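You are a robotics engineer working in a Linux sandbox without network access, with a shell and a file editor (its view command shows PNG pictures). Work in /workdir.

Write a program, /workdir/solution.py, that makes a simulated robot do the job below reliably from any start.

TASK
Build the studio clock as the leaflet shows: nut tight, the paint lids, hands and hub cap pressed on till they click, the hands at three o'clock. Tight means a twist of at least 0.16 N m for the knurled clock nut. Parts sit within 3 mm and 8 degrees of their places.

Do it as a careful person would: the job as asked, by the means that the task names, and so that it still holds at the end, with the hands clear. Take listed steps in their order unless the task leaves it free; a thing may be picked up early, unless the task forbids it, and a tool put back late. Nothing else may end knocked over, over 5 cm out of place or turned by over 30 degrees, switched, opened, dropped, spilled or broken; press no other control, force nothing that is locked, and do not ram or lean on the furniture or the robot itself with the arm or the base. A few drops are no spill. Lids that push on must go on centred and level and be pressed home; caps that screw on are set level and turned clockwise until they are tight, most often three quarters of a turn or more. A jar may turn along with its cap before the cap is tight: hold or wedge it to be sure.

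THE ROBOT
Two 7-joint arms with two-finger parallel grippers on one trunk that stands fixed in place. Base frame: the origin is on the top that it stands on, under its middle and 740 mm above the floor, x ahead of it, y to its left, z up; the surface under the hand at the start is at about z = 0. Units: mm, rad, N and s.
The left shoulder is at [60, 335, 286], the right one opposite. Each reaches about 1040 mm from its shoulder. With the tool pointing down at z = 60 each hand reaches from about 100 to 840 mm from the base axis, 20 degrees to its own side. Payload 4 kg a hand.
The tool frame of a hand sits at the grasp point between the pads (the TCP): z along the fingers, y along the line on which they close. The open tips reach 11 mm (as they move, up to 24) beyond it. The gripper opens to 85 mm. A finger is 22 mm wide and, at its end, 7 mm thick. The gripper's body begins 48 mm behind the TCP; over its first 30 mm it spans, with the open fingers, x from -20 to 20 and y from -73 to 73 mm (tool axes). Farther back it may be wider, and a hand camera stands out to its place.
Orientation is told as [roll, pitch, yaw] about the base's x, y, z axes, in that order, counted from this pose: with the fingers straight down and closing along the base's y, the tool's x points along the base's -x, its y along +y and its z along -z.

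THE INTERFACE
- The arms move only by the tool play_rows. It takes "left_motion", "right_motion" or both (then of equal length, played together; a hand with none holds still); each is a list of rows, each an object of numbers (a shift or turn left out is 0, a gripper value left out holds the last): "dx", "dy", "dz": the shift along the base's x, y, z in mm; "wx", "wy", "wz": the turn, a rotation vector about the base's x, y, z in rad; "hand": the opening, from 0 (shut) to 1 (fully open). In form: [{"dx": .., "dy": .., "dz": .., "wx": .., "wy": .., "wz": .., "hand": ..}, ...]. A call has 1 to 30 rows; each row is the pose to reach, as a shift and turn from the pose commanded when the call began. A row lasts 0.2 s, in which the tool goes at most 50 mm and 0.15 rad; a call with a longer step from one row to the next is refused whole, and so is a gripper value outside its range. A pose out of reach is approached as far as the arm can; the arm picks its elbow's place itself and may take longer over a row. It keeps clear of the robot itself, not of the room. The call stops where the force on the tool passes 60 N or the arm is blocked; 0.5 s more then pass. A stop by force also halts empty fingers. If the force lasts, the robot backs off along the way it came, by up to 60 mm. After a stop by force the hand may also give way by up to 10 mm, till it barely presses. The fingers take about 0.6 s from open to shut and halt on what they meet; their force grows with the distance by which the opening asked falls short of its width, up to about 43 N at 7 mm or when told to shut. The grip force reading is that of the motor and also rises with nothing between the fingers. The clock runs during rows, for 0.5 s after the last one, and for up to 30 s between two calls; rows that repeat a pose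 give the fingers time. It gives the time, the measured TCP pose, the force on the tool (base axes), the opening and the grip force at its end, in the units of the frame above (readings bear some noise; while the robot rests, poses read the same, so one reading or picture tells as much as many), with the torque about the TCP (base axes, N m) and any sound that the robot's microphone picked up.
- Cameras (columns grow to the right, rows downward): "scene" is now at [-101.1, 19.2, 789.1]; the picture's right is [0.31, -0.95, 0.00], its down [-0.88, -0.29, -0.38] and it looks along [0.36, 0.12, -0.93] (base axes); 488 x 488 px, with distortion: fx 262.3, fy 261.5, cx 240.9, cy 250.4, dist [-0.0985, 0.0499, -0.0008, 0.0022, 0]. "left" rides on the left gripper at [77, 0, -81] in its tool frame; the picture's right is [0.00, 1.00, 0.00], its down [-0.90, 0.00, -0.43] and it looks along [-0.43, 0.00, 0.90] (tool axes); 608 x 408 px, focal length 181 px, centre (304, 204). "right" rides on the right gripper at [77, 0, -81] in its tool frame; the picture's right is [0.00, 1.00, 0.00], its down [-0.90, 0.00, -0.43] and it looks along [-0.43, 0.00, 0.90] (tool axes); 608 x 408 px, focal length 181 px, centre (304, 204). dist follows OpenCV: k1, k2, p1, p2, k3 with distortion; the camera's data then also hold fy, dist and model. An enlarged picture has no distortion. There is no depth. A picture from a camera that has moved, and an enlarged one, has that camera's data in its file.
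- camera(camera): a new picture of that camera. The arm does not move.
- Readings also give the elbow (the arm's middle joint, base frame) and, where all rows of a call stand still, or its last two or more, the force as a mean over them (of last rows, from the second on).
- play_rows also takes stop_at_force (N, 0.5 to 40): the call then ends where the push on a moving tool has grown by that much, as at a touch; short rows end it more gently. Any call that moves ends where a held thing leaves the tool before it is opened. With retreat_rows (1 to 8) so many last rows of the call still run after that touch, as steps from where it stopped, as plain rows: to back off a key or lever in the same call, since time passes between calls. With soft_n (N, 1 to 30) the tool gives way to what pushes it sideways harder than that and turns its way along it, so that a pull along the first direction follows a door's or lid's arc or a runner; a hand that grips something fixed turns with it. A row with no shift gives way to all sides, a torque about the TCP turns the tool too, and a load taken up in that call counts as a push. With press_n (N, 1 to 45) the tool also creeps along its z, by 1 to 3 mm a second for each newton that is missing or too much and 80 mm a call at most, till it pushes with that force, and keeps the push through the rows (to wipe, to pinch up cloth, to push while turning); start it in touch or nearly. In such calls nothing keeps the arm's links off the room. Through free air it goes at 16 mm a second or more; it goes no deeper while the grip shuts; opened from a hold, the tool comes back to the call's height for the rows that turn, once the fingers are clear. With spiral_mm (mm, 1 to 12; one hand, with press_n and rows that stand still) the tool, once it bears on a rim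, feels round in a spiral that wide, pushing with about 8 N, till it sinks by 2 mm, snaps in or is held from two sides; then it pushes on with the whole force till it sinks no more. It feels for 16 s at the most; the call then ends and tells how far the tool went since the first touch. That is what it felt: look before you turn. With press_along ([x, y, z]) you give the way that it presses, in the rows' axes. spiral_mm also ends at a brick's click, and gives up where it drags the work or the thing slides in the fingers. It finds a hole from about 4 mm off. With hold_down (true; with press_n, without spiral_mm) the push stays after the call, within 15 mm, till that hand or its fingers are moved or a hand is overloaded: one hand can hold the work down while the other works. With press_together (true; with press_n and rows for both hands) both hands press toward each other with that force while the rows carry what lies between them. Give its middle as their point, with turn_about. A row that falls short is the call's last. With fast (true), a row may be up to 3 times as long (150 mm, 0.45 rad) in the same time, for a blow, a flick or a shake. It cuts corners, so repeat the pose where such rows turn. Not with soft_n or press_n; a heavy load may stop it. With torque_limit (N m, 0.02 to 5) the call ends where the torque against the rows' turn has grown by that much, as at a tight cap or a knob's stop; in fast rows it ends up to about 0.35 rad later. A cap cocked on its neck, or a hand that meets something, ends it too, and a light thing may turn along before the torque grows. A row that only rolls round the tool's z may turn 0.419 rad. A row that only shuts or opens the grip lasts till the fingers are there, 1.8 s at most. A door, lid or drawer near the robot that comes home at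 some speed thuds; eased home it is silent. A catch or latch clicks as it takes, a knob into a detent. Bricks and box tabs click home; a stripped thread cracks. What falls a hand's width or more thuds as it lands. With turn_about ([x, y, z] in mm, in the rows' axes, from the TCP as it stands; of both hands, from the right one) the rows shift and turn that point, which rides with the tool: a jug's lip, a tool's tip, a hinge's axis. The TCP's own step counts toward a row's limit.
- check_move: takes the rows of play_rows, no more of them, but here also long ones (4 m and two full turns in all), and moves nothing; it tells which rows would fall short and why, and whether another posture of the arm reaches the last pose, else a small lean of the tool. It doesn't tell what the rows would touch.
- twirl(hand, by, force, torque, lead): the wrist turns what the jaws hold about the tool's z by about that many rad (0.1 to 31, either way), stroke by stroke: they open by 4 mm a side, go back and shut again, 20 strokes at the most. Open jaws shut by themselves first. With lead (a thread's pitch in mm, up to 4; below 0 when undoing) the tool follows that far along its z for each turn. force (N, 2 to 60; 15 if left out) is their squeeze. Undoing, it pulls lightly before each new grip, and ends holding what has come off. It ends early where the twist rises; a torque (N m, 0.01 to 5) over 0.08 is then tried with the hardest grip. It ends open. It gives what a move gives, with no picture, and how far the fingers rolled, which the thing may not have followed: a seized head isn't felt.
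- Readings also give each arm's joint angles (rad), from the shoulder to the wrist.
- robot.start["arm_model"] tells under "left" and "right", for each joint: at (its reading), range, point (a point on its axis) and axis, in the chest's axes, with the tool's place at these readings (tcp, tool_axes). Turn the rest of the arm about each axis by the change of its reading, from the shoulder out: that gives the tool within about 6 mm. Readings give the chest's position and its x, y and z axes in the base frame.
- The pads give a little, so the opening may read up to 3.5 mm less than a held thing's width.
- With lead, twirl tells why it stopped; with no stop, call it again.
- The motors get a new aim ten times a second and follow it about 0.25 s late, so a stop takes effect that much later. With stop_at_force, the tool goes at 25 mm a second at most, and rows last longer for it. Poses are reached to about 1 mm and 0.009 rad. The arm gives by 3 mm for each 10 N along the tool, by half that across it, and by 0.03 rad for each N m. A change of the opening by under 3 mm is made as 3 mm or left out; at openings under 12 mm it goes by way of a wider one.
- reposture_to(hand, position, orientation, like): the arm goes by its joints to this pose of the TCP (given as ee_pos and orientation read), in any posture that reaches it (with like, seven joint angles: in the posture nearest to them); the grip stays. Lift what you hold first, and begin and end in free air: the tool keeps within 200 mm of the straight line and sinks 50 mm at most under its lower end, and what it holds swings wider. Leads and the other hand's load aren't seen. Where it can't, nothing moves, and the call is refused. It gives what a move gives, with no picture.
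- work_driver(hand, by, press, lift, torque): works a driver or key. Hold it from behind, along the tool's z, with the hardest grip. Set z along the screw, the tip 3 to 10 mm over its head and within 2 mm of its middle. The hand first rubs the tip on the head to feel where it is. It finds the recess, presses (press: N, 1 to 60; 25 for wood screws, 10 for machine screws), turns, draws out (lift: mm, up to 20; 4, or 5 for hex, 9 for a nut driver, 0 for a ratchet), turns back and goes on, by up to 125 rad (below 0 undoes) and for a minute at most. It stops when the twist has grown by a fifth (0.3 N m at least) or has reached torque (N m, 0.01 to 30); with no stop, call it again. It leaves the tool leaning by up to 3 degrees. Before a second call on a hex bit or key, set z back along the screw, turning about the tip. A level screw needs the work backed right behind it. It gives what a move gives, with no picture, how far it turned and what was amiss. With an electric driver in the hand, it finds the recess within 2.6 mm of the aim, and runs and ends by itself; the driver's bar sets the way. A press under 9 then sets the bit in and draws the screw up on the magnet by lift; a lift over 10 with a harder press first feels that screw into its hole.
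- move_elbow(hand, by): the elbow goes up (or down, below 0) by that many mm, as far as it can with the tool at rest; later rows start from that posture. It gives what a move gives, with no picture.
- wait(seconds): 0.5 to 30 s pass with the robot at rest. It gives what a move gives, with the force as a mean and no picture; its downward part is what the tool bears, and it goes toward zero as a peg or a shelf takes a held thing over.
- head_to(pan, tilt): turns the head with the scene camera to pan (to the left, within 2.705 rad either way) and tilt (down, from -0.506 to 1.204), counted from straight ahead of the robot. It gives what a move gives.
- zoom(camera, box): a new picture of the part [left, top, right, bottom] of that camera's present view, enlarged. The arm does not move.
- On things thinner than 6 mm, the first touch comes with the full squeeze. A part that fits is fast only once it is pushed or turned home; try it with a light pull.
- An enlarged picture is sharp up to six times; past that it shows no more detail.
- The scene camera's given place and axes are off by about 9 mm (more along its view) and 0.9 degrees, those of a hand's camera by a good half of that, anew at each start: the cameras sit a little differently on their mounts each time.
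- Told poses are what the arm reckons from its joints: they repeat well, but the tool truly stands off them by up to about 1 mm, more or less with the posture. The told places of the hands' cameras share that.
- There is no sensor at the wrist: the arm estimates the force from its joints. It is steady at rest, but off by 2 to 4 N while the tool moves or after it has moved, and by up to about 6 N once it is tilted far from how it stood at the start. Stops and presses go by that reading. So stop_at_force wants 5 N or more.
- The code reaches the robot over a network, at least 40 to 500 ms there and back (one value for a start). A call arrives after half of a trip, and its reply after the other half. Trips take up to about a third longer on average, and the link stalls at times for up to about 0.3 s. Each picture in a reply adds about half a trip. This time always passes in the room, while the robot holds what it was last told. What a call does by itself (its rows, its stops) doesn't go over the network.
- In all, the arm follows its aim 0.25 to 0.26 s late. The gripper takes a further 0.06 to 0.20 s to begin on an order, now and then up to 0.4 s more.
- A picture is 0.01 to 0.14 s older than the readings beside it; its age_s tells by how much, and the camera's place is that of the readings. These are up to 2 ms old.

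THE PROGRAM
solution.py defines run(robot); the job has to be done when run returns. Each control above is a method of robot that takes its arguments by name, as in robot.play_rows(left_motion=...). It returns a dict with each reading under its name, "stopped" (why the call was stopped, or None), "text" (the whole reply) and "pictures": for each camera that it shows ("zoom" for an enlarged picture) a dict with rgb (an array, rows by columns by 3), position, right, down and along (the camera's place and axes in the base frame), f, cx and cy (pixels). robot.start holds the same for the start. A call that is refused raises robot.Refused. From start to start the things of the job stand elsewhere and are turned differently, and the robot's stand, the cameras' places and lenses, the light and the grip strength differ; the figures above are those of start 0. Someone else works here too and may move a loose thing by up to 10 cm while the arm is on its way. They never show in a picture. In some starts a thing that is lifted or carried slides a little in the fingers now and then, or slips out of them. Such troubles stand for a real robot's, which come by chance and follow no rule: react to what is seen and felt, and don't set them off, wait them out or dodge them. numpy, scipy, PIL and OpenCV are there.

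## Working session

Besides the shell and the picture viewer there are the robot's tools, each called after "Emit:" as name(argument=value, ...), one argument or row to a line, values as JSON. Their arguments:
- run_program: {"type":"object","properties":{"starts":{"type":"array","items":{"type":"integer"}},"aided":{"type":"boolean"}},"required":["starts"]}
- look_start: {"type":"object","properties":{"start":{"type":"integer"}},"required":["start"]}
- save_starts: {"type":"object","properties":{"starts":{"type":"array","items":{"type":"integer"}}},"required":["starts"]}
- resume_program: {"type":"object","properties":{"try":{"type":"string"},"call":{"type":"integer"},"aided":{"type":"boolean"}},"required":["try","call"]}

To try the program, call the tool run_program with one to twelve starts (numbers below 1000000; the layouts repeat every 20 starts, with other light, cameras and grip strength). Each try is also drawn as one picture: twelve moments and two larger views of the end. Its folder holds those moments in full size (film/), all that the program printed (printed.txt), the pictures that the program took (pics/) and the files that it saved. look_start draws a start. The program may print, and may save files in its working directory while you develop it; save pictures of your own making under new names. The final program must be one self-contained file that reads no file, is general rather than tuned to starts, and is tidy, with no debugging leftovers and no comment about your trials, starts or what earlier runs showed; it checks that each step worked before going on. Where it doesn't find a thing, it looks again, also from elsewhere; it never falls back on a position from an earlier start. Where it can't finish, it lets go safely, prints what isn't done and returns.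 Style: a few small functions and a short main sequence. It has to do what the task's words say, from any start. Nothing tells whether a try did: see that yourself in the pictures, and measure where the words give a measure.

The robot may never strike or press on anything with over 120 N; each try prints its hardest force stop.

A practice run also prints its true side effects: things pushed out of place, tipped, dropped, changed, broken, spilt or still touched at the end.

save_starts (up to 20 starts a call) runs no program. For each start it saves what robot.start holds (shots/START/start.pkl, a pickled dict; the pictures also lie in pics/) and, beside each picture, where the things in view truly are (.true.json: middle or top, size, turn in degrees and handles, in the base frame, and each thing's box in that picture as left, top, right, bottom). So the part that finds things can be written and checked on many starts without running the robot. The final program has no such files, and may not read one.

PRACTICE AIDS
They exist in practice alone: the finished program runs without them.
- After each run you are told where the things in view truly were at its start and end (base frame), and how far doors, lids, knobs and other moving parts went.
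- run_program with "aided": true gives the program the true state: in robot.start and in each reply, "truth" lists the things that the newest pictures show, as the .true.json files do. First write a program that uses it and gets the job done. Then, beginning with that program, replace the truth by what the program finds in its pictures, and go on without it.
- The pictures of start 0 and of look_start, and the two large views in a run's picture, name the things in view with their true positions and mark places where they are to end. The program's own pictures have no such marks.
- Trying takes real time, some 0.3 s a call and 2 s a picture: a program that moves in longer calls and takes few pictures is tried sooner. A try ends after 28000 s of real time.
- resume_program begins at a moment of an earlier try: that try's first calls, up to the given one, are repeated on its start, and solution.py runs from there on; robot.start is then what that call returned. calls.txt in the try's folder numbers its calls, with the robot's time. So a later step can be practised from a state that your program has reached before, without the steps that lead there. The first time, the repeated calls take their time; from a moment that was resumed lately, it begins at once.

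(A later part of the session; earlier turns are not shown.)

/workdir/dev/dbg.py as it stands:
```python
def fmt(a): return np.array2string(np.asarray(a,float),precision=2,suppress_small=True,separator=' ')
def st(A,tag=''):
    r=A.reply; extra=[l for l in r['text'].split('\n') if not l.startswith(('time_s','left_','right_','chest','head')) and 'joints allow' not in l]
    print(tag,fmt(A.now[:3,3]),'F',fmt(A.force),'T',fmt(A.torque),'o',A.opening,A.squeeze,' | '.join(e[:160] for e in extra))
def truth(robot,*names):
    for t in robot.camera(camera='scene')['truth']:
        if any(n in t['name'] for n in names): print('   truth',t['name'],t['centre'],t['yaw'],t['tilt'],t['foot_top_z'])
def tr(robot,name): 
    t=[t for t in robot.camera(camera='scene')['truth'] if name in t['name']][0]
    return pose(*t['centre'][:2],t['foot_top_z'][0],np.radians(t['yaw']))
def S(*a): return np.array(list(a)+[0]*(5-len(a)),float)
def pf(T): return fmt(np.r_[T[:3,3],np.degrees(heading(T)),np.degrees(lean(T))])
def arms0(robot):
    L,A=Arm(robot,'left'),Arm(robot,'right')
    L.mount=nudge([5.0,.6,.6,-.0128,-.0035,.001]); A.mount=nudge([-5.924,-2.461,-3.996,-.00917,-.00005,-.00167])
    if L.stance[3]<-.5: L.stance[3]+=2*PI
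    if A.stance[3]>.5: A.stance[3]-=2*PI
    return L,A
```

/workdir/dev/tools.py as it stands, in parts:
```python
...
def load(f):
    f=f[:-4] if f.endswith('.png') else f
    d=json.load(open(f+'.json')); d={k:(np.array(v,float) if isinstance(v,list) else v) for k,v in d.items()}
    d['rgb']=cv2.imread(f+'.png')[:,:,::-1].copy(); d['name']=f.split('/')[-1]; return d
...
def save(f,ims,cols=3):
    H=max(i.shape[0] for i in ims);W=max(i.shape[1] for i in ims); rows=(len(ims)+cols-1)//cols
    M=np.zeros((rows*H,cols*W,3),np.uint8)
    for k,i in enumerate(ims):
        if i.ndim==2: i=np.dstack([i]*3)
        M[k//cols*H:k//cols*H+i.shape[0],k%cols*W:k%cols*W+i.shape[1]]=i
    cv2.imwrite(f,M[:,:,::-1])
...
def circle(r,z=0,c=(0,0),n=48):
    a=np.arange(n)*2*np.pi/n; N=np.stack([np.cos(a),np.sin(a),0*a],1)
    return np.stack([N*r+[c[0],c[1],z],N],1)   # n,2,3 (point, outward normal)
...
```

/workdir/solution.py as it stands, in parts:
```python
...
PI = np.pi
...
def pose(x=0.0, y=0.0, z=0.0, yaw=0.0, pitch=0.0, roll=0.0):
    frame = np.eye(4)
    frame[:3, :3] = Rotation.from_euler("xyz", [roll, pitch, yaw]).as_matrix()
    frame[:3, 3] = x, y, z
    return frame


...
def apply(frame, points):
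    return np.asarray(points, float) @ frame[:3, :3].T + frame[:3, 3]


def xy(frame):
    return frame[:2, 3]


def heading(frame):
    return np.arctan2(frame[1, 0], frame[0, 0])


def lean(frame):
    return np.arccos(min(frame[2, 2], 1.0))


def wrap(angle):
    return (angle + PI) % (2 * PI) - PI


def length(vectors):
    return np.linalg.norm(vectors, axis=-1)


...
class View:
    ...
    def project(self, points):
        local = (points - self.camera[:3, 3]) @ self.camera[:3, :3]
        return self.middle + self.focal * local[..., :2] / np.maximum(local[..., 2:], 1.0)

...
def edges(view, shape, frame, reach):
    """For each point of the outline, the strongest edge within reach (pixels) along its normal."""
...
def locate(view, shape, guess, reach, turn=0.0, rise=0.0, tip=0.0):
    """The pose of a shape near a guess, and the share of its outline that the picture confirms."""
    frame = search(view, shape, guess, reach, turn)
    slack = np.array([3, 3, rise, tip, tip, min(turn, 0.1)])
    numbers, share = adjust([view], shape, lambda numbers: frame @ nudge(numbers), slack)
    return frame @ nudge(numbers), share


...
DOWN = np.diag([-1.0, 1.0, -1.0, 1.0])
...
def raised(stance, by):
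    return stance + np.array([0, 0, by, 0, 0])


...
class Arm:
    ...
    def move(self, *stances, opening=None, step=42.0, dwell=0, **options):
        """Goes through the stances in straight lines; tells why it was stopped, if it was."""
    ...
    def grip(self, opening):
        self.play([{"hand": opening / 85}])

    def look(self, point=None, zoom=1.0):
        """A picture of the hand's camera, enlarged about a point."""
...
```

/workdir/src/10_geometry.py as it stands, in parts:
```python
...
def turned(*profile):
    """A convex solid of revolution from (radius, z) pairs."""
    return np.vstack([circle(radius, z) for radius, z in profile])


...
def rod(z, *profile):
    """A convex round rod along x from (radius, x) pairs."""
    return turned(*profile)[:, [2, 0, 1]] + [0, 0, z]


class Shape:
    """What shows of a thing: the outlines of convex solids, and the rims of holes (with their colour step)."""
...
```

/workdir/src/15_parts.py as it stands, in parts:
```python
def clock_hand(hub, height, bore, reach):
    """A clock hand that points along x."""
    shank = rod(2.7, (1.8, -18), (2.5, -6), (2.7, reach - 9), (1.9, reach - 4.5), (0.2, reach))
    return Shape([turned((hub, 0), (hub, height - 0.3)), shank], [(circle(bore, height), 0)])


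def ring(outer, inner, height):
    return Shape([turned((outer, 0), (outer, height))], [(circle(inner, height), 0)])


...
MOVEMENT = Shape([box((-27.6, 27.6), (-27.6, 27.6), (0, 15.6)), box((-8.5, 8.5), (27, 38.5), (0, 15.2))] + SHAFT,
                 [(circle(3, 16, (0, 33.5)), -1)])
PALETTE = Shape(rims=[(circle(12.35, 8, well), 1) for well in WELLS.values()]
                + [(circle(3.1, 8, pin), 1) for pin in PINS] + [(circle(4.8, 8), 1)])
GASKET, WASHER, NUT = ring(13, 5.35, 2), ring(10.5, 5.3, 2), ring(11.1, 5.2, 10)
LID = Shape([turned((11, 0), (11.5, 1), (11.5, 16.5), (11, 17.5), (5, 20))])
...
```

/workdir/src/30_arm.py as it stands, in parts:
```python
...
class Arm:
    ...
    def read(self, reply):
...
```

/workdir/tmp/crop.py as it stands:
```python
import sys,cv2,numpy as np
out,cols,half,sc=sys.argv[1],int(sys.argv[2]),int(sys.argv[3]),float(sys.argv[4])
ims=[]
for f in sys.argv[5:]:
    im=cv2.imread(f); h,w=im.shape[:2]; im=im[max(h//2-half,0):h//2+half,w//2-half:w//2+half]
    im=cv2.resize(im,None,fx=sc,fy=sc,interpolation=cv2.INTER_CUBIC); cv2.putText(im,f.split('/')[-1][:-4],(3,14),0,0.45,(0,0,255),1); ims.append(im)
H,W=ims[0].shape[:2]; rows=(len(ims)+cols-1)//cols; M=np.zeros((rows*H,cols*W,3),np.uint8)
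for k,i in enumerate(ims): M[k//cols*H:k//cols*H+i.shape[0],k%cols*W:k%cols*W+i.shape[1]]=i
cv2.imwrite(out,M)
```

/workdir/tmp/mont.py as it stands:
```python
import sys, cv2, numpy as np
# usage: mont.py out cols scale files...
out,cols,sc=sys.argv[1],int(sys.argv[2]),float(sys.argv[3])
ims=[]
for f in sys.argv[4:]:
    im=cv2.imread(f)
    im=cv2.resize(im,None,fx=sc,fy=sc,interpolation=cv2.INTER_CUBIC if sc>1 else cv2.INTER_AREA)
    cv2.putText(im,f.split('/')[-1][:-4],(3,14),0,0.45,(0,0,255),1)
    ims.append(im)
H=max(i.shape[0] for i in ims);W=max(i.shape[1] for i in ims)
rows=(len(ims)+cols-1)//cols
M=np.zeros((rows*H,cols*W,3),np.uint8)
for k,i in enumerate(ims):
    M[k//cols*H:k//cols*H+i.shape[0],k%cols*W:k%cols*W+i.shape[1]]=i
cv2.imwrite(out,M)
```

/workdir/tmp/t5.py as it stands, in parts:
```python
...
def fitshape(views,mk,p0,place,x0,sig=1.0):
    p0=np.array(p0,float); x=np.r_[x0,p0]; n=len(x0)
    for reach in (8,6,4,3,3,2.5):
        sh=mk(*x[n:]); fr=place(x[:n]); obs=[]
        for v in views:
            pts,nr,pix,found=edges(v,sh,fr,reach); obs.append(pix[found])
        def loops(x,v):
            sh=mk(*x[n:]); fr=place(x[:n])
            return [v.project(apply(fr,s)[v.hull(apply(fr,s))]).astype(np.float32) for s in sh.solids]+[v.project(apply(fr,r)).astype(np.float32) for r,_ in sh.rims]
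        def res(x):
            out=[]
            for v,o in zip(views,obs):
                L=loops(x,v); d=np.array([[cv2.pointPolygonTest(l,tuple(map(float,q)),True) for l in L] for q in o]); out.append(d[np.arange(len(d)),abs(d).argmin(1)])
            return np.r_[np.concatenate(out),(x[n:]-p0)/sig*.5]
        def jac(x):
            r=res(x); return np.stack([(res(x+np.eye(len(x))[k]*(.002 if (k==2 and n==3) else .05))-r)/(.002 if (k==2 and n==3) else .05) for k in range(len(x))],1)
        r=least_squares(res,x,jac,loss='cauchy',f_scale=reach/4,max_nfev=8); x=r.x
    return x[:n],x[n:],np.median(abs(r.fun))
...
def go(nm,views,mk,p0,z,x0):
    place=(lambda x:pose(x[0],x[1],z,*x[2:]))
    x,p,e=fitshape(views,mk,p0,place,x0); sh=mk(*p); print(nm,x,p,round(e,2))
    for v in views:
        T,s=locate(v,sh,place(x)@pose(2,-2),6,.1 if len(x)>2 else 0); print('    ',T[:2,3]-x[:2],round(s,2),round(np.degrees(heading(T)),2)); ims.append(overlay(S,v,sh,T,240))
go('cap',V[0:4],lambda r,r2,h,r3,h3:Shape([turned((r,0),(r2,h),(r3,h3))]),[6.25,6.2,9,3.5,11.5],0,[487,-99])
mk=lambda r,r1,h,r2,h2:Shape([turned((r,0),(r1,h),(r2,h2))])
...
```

View /workdir/tmp/a.png

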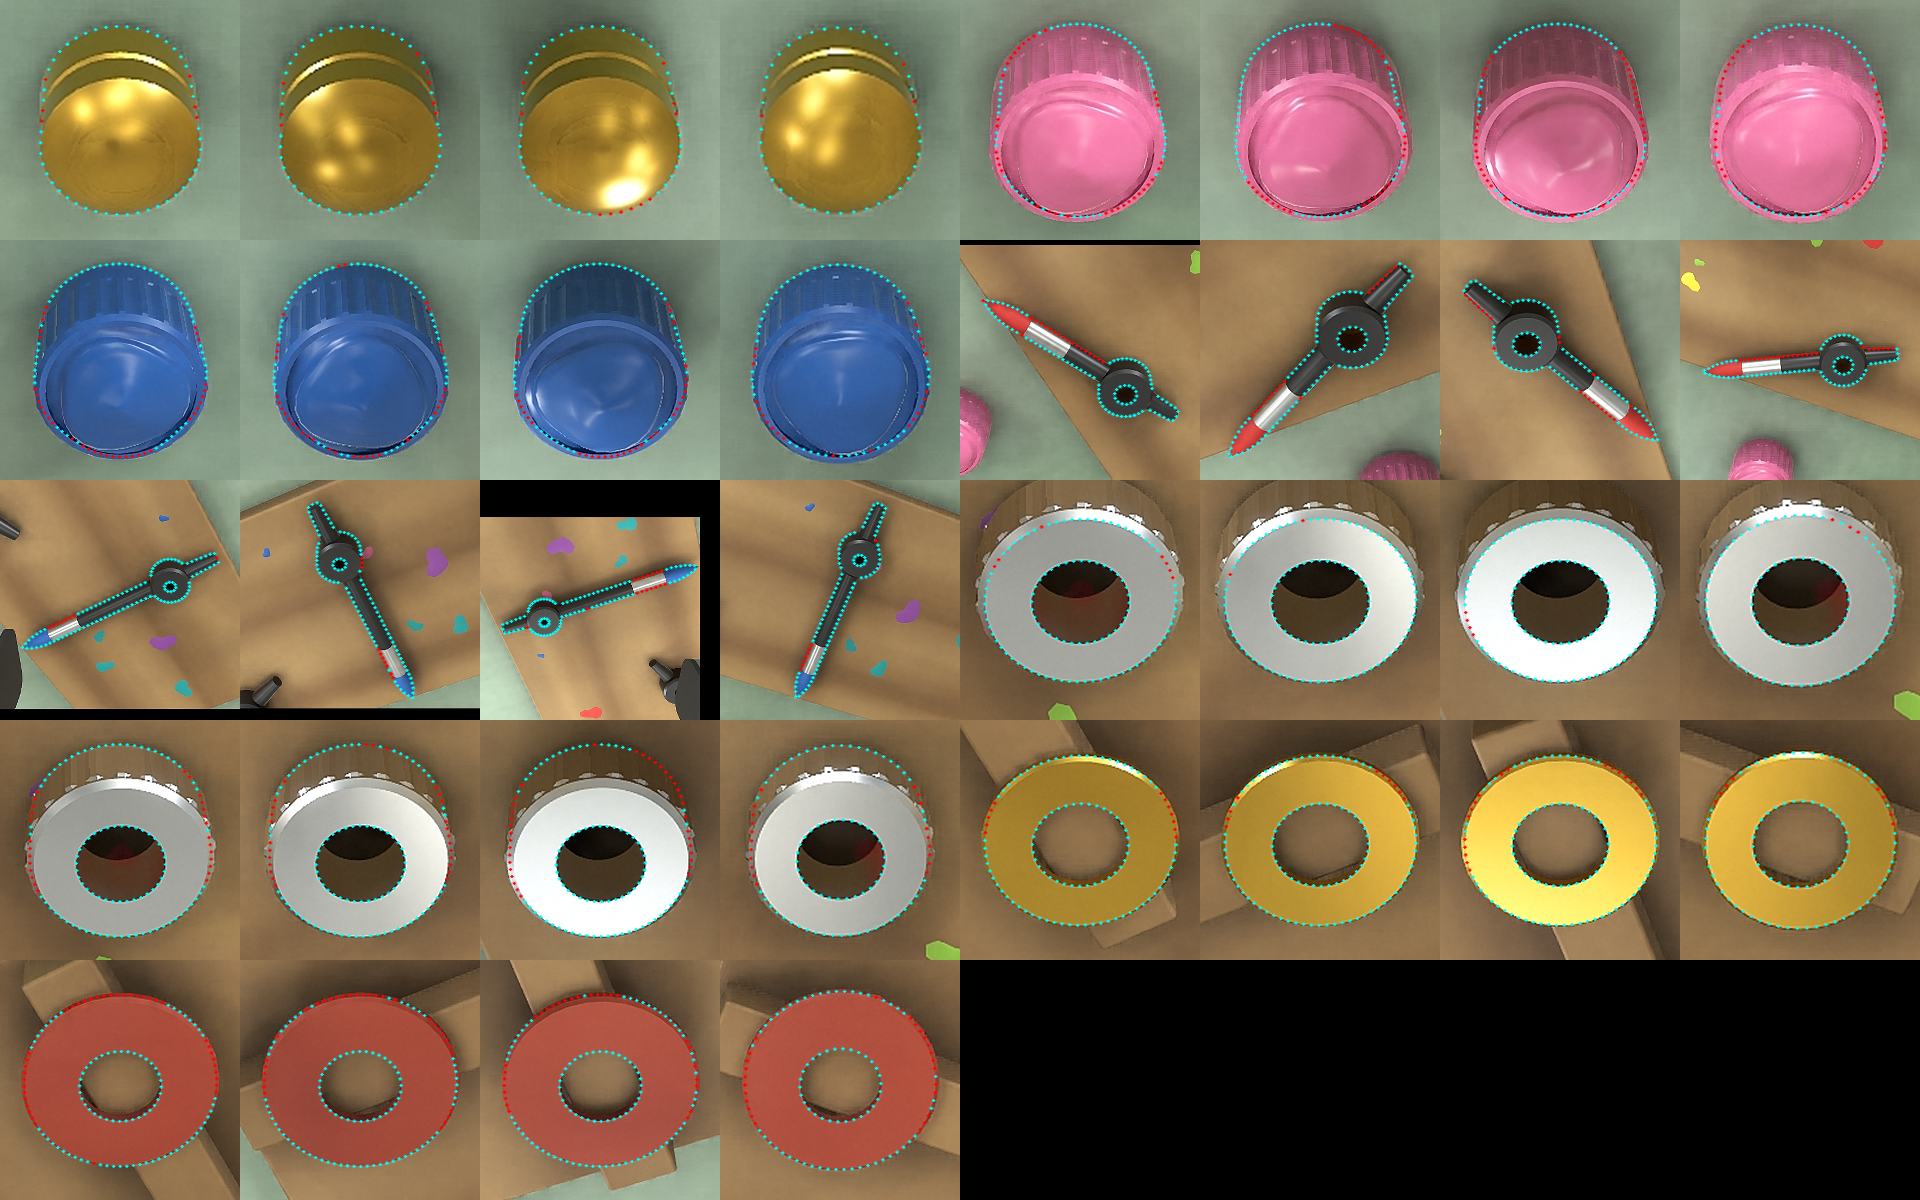

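```bash
cd /workdir; python3 - <<'E'
s=open('tmp/t5.py').read()
i=s.index("go('cap'"); 
s=s[:i].replace('(8,6,4,3,3,2.5)','(4,3,3,2.5)')+'''
mk=lambda r0,r,r1,h,r2,h2:Shape([turned((r0,0),(r,3),(r1,h),(r2,h2))])
go('lid',V[4:8],mk,[11.4,12,12,16,11.4,17.5],0,[365,-90.4])
go('lid',V[8:12],mk,[11.4,12,12,16,11.4,17.5],0,[347.2,-156.7])
mk=lambda r,h:Shape([],[(circle(r,h),0)])
go('lid',V[4:8],mk,[10.2,17.5],0,[365,-90.4])
go('lid',V[8:12],mk,[10.2,17.5],0,[347.2,-156.7])
go('gasket',V[28:32],lambda r,b,h:ring(r,b,h),[13,5.35,2],16,[240,-9.6])
save('tmp/a.png',ims,8)
'''
open('tmp/t6.py','w').write(s)
E
python3 tmp/t6.py; python3 -c "
import json
for t in json.load(open('shots/0/pics/000_scene.true.json')) if 0 else []: print(t)
"; ls shots/0 shots/0/pics; python3 -c "
import json,glob
d=json.load(open(glob.glob('shots/0/pics/*scene.true.json')[0]))
for t in (d if isinstance(d,list) else d['things']): print(t['name'],t.get('size'),t.get('centre'),t.get('foot_top_z'))"
```

```text
lid [364.82 -90.31] [11.23 11.7  11.6  16.37 10.59 17.78] 0.8
     [-0.02  0.76] 0.77 0.0
     [-0.04 -0.06] 0.67 0.0
     [-0.1  -0.11] 0.73 0.0
     [0.17 0.23] 0.7 0.0
lid [ 347.22 -156.63] [11.4  11.61 11.94 15.64 11.71 15.99] 0.55
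     [0.01 0.02] 0.86 0.0
     [-0.07 -0.4 ] 0.86 0.0
     [-0.73 -0.63] 0.88 0.0
     [-0.01  0.04] 0.92 0.0
lid [365.07 -90.38] [10.38 17.12] 0.61
     [-0.46  0.71] 0.79 0.0
     [-0.03  0.02] 0.85 0.0
     [-0.25 -0.26] 0.88 0.0
     [0.13 0.35] 0.87 0.0
lid [ 347.24 -156.63] [10.38 16.75] 0.45
     [-0.02  0.06] 0.69 0.0
     [-0.05 -0.35] 0.78 0.0
     [-0.71 -0.63] 0.88 0.0
     [0.   0.02] 0.75 0.0
gasket [240.08  -9.6 ] [12.59  5.35  1.95] 0.93
     [-0.01  0.33] 0.72 0.0
     [ 0.03 -0.04] 0.75 0.0
     [-0.44 -0.41] 0.76 0.0
     [ 0.01 -0.02] 0.75 0.0
shots/0:
pics
start.pkl

shots/0/pics:
000_left.json
000_left.png
000_left.true.json
000_right.json
000_right.png
000_right.true.json
000_scene.json
000_scene.png
000_scene.true.json
clock back [201.0, 201.0, 30.0] [269.0, 181.0, 15.0] [0.0, 30.0]
clock movement [56.0, 67.0, 62.0] [465.0, -249.0, 31.0] [0.0, 62.0]
rubber gasket [27.0, 27.0, 2.0] [240.0, -10.0, 17.0] [16.0, 18.0]
wooden palette [288.0, 215.0, 8.0] [317.0, 469.0, 34.0] [30.0, 38.0]
brass washer [23.0, 23.0, 2.0] [290.0, -10.0, 17.0] [16.0, 18.0]
knurled clock nut [23.0, 23.0, 10.0] [331.0, 14.0, 13.0] [8.0, 18.0]
yellow paint lid [23.0, 23.0, 21.0] [146.0, 33.0, 11.0] [0.0, 21.0]
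orange paint lid [23.0, 23.0, 21.0] [179.0, -164.0, 11.0] [0.0, 21.0]
red paint lid [23.0, 23.0, 21.0] [356.0, -208.0, 11.0] [0.0, 21.0]
pink paint lid [23.0, 23.0, 21.0] [365.0, -90.0, 11.0] [0.0, 21.0]
purple paint lid [23.0, 23.0, 21.0] [206.0, -248.0, 11.0] [0.0, 21.0]
blue paint lid [23.0, 23.0, 21.0] [347.0, -157.0, 11.0] [0.0, 21.0]
teal paint lid [23.0, 23.0, 21.0] [191.0, 27.0, 11.0] [0.0, 21.0]
green paint lid [23.0, 23.0, 21.0] [416.0, -96.0, 11.0] [0.0, 21.0]
brown paint lid [23.0, 23.0, 21.0] [217.0, -116.0, 11.0] [0.0, 21.0]
black paint lid [23.0, 23.0, 21.0] [417.0, -161.0, 11.0] [0.0, 21.0]
```

View /workdir/tmp/a.png

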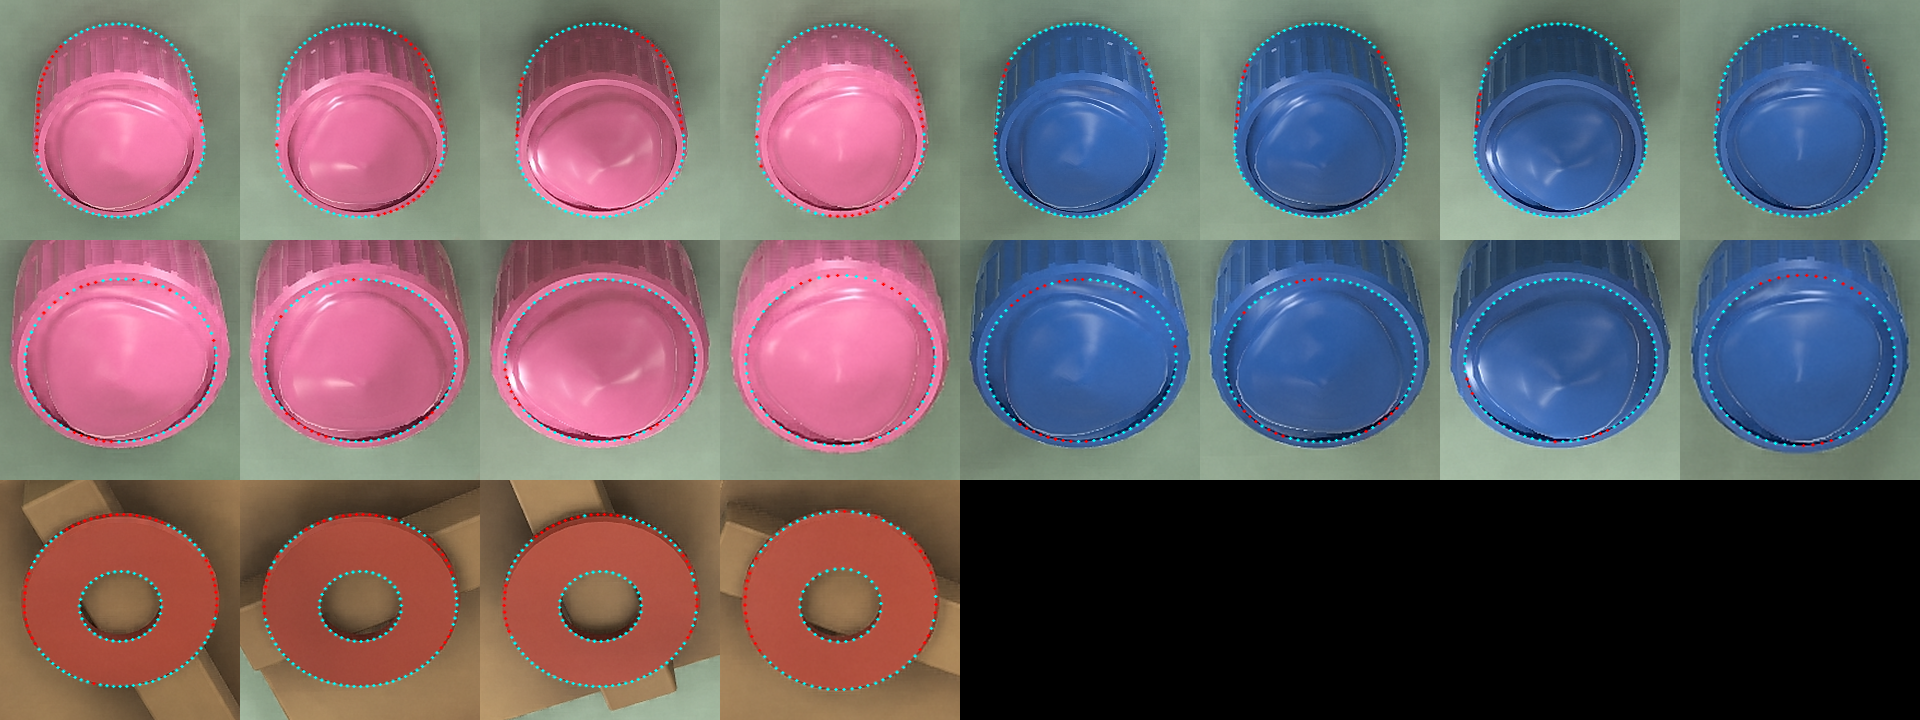

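```bash
cd /workdir; python3 - <<'E'
s=open('src/15_parts.py').read()
i=s.index("GASKET, WASHER")
s=s[:i]+'''GASKET, WASHER = ring(12.6, 5.35, 2), ring(10.6, 5.35, 1.3)
NUT = Shape(rims=[(circle(10.2, 10), 0), (circle(5.2, 10), 1)])
LID = Shape([turned((11.3, 0), (11.7, 3), (11.8, 15.8), (11.2, 17))], [(circle(10.35, 17), 0)])
HOUR_HAND, MINUTE_HAND = clock_hand(7.8, 3.2, 48), clock_hand(6.8, 1.95, 65)
CAP = Shape([turned((6.2, 0), (6.4, 8.9), (3.5, 11.5))])
'''
open('src/15_parts.py','w').write(s)
s=open('src/10_geometry.py').read()
i=s.index("def clock_hand"); j=s.index("def ring")
s=s[:i]+'''def clock_hand(hub, bore, reach):
    """A clock hand that points along x."""
    shank = rod(2.6, (2, -18.3), (2.6, -6), (2.8, reach - 9), (2, reach - 4.5), (0.2, reach))
    return Shape([turned((hub, 0), (hub, 7.3), (hub - 0.5, 7.8)), shank], [(circle(bore, 7.8), 0)])


'''+s[j:]
open('src/10_geometry.py','w').write(s)
E
cat dev/e6.py dev/e7.py; head -40 runs/010_start0/calls.txt | cut -c1-200; cat runs/010_start0/printed.txt | cut -c1-250 | head -40
```

```text
B=np.array([268.7,181.4,0]); BY=1.673
def run(robot):
    L,A=Arm(robot,'left'),Arm(robot,'right')
    y2=wrapto(BY+np.pi/2,-4.6)
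    down(A,6,1,stop_at_force=8); st(A,'down')
    A.go(A.pos+[0,0,1.5]); A.go(A.pos,tool(y2-.5)); st(A,'turned');A.go(A.pos,tool(y2-1.0)); st(A,'turned')
    A.grip(64); A.go(A.pos+[0,0,100]); truth(robot,'movement','back')
    b,by=tr(robot,'back'); b[2]=0
    y=-np.pi; A.go([240,-10,130],tool(y)); A.go([240,-10,38.7],tool(y),hand=40)
    for w in (23,20,17): A.grip(w); st(A,'gasket')
    A.go([240,-10,130]); A.zoomc(5,304,245)
    A.go(b+[0,0,130]); settle(A,b+[0,0,92],tool(y),.5); A.zoomc(3,304,235); st(A,'above')
    down(A,52,2,stop_at_force=6); st(A,'down'); A.zoomc(4,304,240); A.grip(36); A.go(A.pos+[0,0,100]); truth(robot,'gasket','movement'); A.zoom_at(b+[0,0,20],5)
    A.go([350,-200,250],tool(-1.5))
    p=np.array([350.4,479,0]);py=.298
    g=p+rz(py)@[-69.4,0,0]; R=tool(py+np.pi)
    L.go(g+[0,0,150],R,hand=73); settle(L,g+[0,0,62],R,.5); st(L,'over'); robot.camera(camera='left')
    down(L,18,1,stop_at_force=6); st(L,'in'); L.go(L.pos+[0,0,1.5]); L.grip(0); st(L,'grip'); L.go(L.pos+[0,0,60]); st(L,'lift'); robot.camera(camera='left'); truth(robot,'palette')
def run(robot):
    L,A=Arm(robot,'left'),Arm(robot,'right')
    b=np.array([269,181.3,0])
    y=-np.pi; A.go([240,-10,130],tool(y)); A.go([240,-10,35.5],tool(y),hand=40)
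    A.grip(22); st(A,'gasket')
    A.go([240,-10,130])
    A.go(b+[0,0,130]); settle(A,b+[0,0,90],tool(y),.5); A.zoomc(5,304,245); st(A,'above')
    for k in range(7):
        down(A,6,1.5,stop_at_force=8); st(A,'down'); A.zoomc(5,304,245)
    truth(robot,'gasket')
    down(A,8,1,stop_at_force=6); st(A,'down'); A.grip(34); A.go(A.pos+[0,0,100]); truth(robot,'gasket')
1 3.8 s play_rows
2 4.2 s camera
3 7.2 s play_rows
4 7.5 s camera
5 8.9 s play_rows
6 10.9 s play_rows
7 12.5 s play_rows
8 12.8 s zoom
9 17.3 s play_rows
10 18.9 s play_rows
11 20.6 s play_rows
12 21.7 s play_rows
13 22.9 s play_rows
14 23.2 s zoom
15 27.5 s play_rows
16 29.5 s play_rows
17 30.5 s play_rows
18 32.1 s play_rows
19 33.8 s play_rows
20 35.0 s play_rows
21 36.7 s play_rows
22 37.0 s camera
23 37.5 s camera
24 39.9 s play_rows
25 41.4 s play_rows
26 42.6 s play_rows
27 44.0 s play_rows
28 45.3 s play_rows
29 46.9 s play_rows
30 47.2 s zoom
31 49.3 s play_rows
32 50.3 s play_rows
33 51.3 s play_rows
34 52.4 s play_rows
35 53.4 s play_rows
36 53.7 s zoom
37 55.7 s play_rows
38 56.0 s zoom
39 57.5 s play_rows
40 59.0 s play_rows
down [269.7 181.4  31.7] [   0.      0.29 -174.31] F [ 0.7 -1.7  3.8] T [ 0.21 -0.03  0.07] o 56.1 42.3 stopped in row 6 (right hand): the force on the tool changed by as much as was asked; the commanded pose now lies on the row's line, as far along 
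turned [269.1 181.8  33.4] [ -0.4   -0.17 157.29] F [1.  0.2 1.1] T [-0.02 -0.18  0.23] o 56.1 42.3  
turned [268.7 182.3  33.4] [  0.4   -0.17 128.7 ] F [-0.3 -1.8  2.7] T [ 0.5  -0.02  0.18] o 56.4 43.3  
   truth clock back [269.0, 182.0, 15.0] 41.0 0 [0.0, 30.0]
   truth clock movement [266.0, 186.0, 35.0] 40.0 0 [4.0, 66.0]
gasket [239.9 -10.2  38.8] [  0.17  -0.11 179.92] F [ 0.4 -2.1  3.3] T [ 0.25  0.15 -0.09] o 22.8 6.7  
gasket [239.9 -10.3  38.8] [  0.17  -0.11 179.92] F [ 0.6 -1.6  0.9] T [ 0.2   0.16 -0.08] o 22.1 8.7  
gasket [240.  -10.1  38.8] [  0.17  -0.11 179.92] F [ 0.  -1.9  3.3] T [0.22 0.08 0.  ] o 20.4 16.1  
above [269.4 182.7  91.6] [  -0.11    0.11 -179.81] F [-0.1 -0.3  0.9] T [ 0.07 -0.02 -0.05] o 20.4 16.6  
down [270.  182.5  80.1] [   0.      0.11 -179.81] F [ 0.6 -0.4  1.4] T [ 0.07  0.08 -0.05] o 15.6 0.1 stopped in row 6 (right hand): the held thing left the tool; the commanded pose is now the measured one stopped in row 6 (right hand): the held thi
   truth clock movement [266.0, 186.0, 35.0] 40.0 0 [4.0, 66.0]
   truth rubber gasket [269.0, 181.0, 43.0] -95.0 21 [36.0, 49.0]
over [284.9 458.7  61.9] [   0.4     0.06 -162.9 ] F [-0.3  0.  -0.5] T [-0.09 -0.14  0.07] o 73.1 0.0  
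in [284.1 458.6  47.9] [   0.29    0.   -162.9 ] F [-0.6 -0.1  0.6] T [-0.16 -0.05  0.18] o 73.1 0.3 stopped in row 17 (left hand): the force on the tool changed by as much as was asked; the commanded pose now lies on the row's line, as far along as 
grip [284.4 459.1  50.1] [   0.17    0.   -162.79] F [-0.9 -2.4 10.5] T [-0.44 -0.2  -0.22] o 66.0 41.7  
lift [283.2 458.5 109.3] [   0.34   -0.06 -162.73] F [-0.3 -1.7 -3.4] T [ 0.33  0.18 -0.18] o 66.0 41.6  
   truth wooden palette [316.0, 468.0, 94.0] 17.0 0 [89.0, 98.0]Traceback (most recent call last):
  File "<stdin>", line 11, in <module>
ValueError: substring not found
```

```bash
cd /workdir; python3 - <<'E'
s=open('src/15_parts.py').read()
i=s.index("def clock_hand"); j=s.index("def ring")
s=s[:i]+'''def clock_hand(hub, bore, reach):
    """A clock hand that points along x."""
    shank = rod(2.6, (2, -18.3), (2.6, -6), (2.8, reach - 9), (2, reach - 4.5), (0.2, reach))
    return Shape([turned((hub, 0), (hub, 7.3), (hub - 0.5, 7.8)), shank], [(circle(bore, 7.8), 0)])


'''+s[j:]
open('src/15_parts.py','w').write(s)
E
cat >> dev/dbg.py <<'E'
import PIL.Image
_n=[0]
def shot(view,*pairs):
    im=cv2.resize(np.clip(view.rgb,0,255).astype(np.uint8),None,fx=1.5,fy=1.5,interpolation=cv2.INTER_CUBIC)
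    for shape,frame in pairs:
        pts,n,pix,found=edges(view,shape,frame,2.5); p=view.project(apply(frame,pts))
        for q,e,f in zip(p,pix,found):
            u=((q+.5)*1.5-.5)*16; cv2.circle(im,(int(u[0]),int(u[1])),18,(0,255,255) if f and length(q-e)<1.3 else (255,0,0),-1,cv2.LINE_AA,4)
    _n[0]+=1; PIL.Image.fromarray(im).save(f'v{_n[0]:03d}.jpg',quality=88)
def see(A,shape,guess,zoom,reach,turn=0,tag='',**k):
    v=A.look(guess[:3,3]+[0,0,8],zoom); T,s=locate(v,shape,guess,reach,turn,**k); print('  see',tag,pf(T),round(s,2)); shot(v,(shape,T)); return T
def relx(A,T): return fmt(np.r_[(np.linalg.inv(A.now@DOWN)@T)[:3,3],np.degrees(lean(T))])
E
cat > dev/e10.py <<'E'
def run(robot):
    L,A=arms0(robot); y=-PI
    A.move(S(240,-10,130,y),S(240,-10,68,y),opening=40,dwell=2)
    G=see(A,GASKET,pose(240,-10,16),6,6,tag='gasket')
    A.move(S(*xy(G),35.5,y),dwell=3,step=15); st(A,'down'); A.grip(22); st(A,'grip')
    hold=np.linalg.inv(A.now)@G
    A.move(S(*xy(G),130,y),S(269,181,130,y),S(269,181,92,y),dwell=3)
    v=A.look(np.array([269,181,50.]),3); H,s=locate(v,Shape(rims=[(circle(5.35,2),0)]),A.now@hold,3); print('held',relx(A,H),s)
    v.blockers.append(apply(H,GASKET.solids[0]))
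    M,s=locate(v,MOVEMENT,pose(269,181,4,np.radians(40)),5,.1); print('mov',pf(M),s); shot(v,(GASKET,H),(MOVEMENT,M))
    M2,s=locate(v,MOVEMENT,M,1,.01,rise=3); print('mov',pf(M2),s)
    g=xy(M)-(xy(H)-xy(A.now))
    A.move(S(*g,72,y),step=10,dwell=2); st(A,'pin'); v=A.look(np.array([269,181,50.]),6)
    print(A.move(S(*g,47,y),step=3,stop_at_force=8)); st(A,'low'); A.look(np.array([269,181,30.]),5); truth(robot,'gasket')
    A.grip(36); A.move(raised(A.stance,100)); truth(robot,'gasket','movement','back')
    A.move(S(350,-100,250,-1.5))
    P=pose(350.4,479,30,.298); y=.298+PI
    g=apply(P,[-69.3,0,0])
    L.move(S(*g[:2],200,y),opening=73,dwell=2)
    P=see(L,PALETTE,P,2,8,.1,'palette',rise=3)
    g=apply(P,[-69.3,0,0]); y=heading(P)+PI
    L.move(S(*g[:2],62,y),dwell=2); P=see(L,PALETTE,P,1,2,.02,'palette',rise=3)
    L.move(S(*g[:2],49.5,y),step=3,stop_at_force=8,dwell=2); st(L,'in'); L.grip(0); st(L,'grip'); hold=np.linalg.inv(L.now)@P
    L.move(S(*g[:2],130,y),dwell=2); P=see(L,PALETTE,L.now@hold,1,3,.03,'held',rise=3,tip=.05); print(pf(L.now@hold))
    hold=np.linalg.inv(L.now)@P
    T=M@pose(z=70)@np.linalg.inv(hold); y2=y+wrap(heading(T@DOWN)-y)
    L.move(S(*xy(T),130,y2),dwell=3); st(L,'over'); robot.camera(camera='left'); L.look(M[:3,3]+[0,0,60],3); robot.camera(camera='scene')
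E
cat > build.sh <<'E'
#!/bin/bash
# build.sh [extra dev files]: concatenates the sources into solution.py
cd /workdir; cat src/*.py "$@" > solution.py
E
chmod +x build.sh; ./build.sh dev/dbg.py dev/e10.py
```

```text
(no output)
```

Emit:
resume_program(
  try="010_start0",
  call=23,
  aided=true,
)

```text
start 0: the program ran to its end; ended at 83 s after 27 calls; force stops 0; side effects: clock palette is still touched; picture: runs/015_start0/film.png
truly, at the start (base frame, mm): clock back middle [269.0, 181.0, 15.0], turned 96.0 degrees; clock movement middle [465.0, -249.0, 31.0], turned -164.0 degrees; rubber gasket middle [240.0, -10.0, 17.0], turned -90.0 degrees; wooden palette middle [317.0, 469.0, 34.0], turned 17.0 degrees; brass washer middle [290.0, -10.0, 17.0], turned -90.0 degrees; knurled clock nut middle [331.0, 14.0, 13.0], turned 11.0 degrees; yellow paint lid middle [146.0, 33.0, 11.0], turned -41.0 degrees; orange paint lid middle [179.0, -164.0, 11.0], turned 160.0 degrees; red paint lid middle [356.0, -208.0, 11.0], turned 40.0 degrees; pink paint lid middle [365.0, -90.0, 11.0], turned -104.0 degrees; purple paint lid middle [206.0, -248.0, 11.0], turned -165.0 degrees; blue paint lid middle [347.0, -157.0, 11.0], turned -76.0 degrees; teal paint lid middle [191.0, 27.0, 11.0], turned -101.0 degrees; green paint lid middle [416.0, -96.0, 11.0], turned -118.0 degrees; brown paint lid middle [217.0, -116.0, 11.0], turned -62.0 degrees; black paint lid middle [417.0, -161.0, 11.0], turned -83.0 degrees
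truly, at the end (base frame, mm): clock back middle [269.0, 181.0, 15.0], turned 42.0 degrees; clock movement middle [265.0, 185.0, 35.0], turned 42.0 degrees; rubber gasket middle [267.0, 181.0, 41.0], turned -89.0 degrees; wooden palette middle [239.0, 157.0, 114.0], turned 42.0 degrees; brass washer middle [290.0, -10.0, 17.0], turned -90.0 degrees; knurled clock nut middle [331.0, 14.0, 13.0], turned 11.0 degrees; yellow paint lid middle [146.0, 33.0, 11.0], turned -41.0 degrees; orange paint lid middle [179.0, -164.0, 11.0], turned 160.0 degrees; red paint lid middle [356.0, -208.0, 11.0], turned 40.0 degrees; pink paint lid middle [365.0, -90.0, 11.0], turned -104.0 degrees; purple paint lid middle [206.0, -248.0, 11.0], turned -165.0 degrees; blue paint lid middle [347.0, -157.0, 11.0], turned -76.0 degrees; teal paint lid middle [191.0, 27.0, 11.0], turned -101.0 degrees; green paint lid middle [416.0, -96.0, 11.0], turned -118.0 degrees; brown paint lid middle [217.0, -116.0, 11.0], turned -62.0 degrees; black paint lid middle [417.0, -161.0, 11.0], turned -83.0 degrees
  see gasket [240.05 -10.05  16.     0.     0.  ] 0.73
down [239.7 -10.7  35.9] F [-0.5 -0.8  1.2] T [ 0.13 -0.1   0.08] o 40.5 0.0 
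grip [239.8 -10.5  35.5] F [-0.3 -0.6  0.4] T [ 0.15 -0.2   0.06] o 25.2 2.2 stopped in row 1 (right hand): the held thing left the tool; the commanded pose is now the measured one
held [ -1.53  -0.83 -19.49   0.  ] 0.28
mov [266.22 180.62   4.    41.92   0.  ] 0.5147058823529411
mov [266.75 180.64   6.27  41.65   0.  ] 0.5588235294117647
pin [264.5 179.5  71.7] F [ 0.4 -0.6  3. ] T [0.03 0.14 0.08] o 26.5 18.5 
stopped in row 8 (right hand): the force on the tool changed by as much as was asked; the commanded pose now lies on the row's line, as far along as the tool got
low [265.9 180.9  59. ] F [1.2 0.7 2.1] T [-0.02 -0.12  0.02] o 26.9 20.6 stopped in row 8 (right hand): the force on the tool changed by as much as was asked; the commanded pose now lies on the row's line, as far along as the tool go
   truth rubber gasket [267.0, 181.0, 42.0] -89.0 32 [34.0, 50.0]
   truth clock back [269.0, 181.0, 15.0] 42.0 0 [0.0, 30.0]
   truth clock movement [265.0, 185.0, 35.0] 42.0 0 [4.0, 66.0]
   truth rubber gasket [267.0, 181.0, 41.0] -89.0 31 [34.0, 49.0]
  see palette [350.09 478.62  29.03  17.05   0.  ] 1.0
  see palette [350.76 479.26  29.06  17.03   0.  ] 1.0
in [283.6 459.   49.5] F [-0.4  0.   0.2] T [-0.05 -0.14  0.26] o 73.1 0.0 
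grip [284.  459.1  50.1] F [ 0.3 -1.6  3. ] T [ 0.01 -0.04 -0.05] o 66.0 42.0 
  see held [349.7  478.94 109.04  17.22   0.3 ] 0.97
[350.44 479.15 108.28  17.15   0.24]
over [214.3 135.2 130.5] F [ 0.4 -1.3 -3.1] T [ 0.21  0.27 -0.14] o 66.0 41.9
```

```bash
cd /workdir; ls runs/015_start0 runs/015_start0/pics; python3 tmp/mont.py tmp/a.png 3 0.7 runs/015_start0/v00[125].jpg runs/015_start0/pics/0[0-9][0-9]_{zoom,left}.png
```

```text
runs/015_start0:
calls.txt
film
film.png
pics
printed.txt
solution.py
v001.jpg
v002.jpg
v003.jpg
v004.jpg
v005.jpg

runs/015_start0/pics:
032_scene.json
032_scene.png
034_zoom.json
034_zoom.png
040_zoom.json
040_zoom.png
042_zoom.json
042_zoom.png
045_zoom.json
045_zoom.png
046_scene.json
046_scene.png
049_scene.json
049_scene.png
053_zoom.json
053_zoom.png
055_left.json
055_left.png
060_left.json
060_left.png
063_left.json
063_left.png
064_zoom.json
064_zoom.png
065_scene.json
065_scene.png
```

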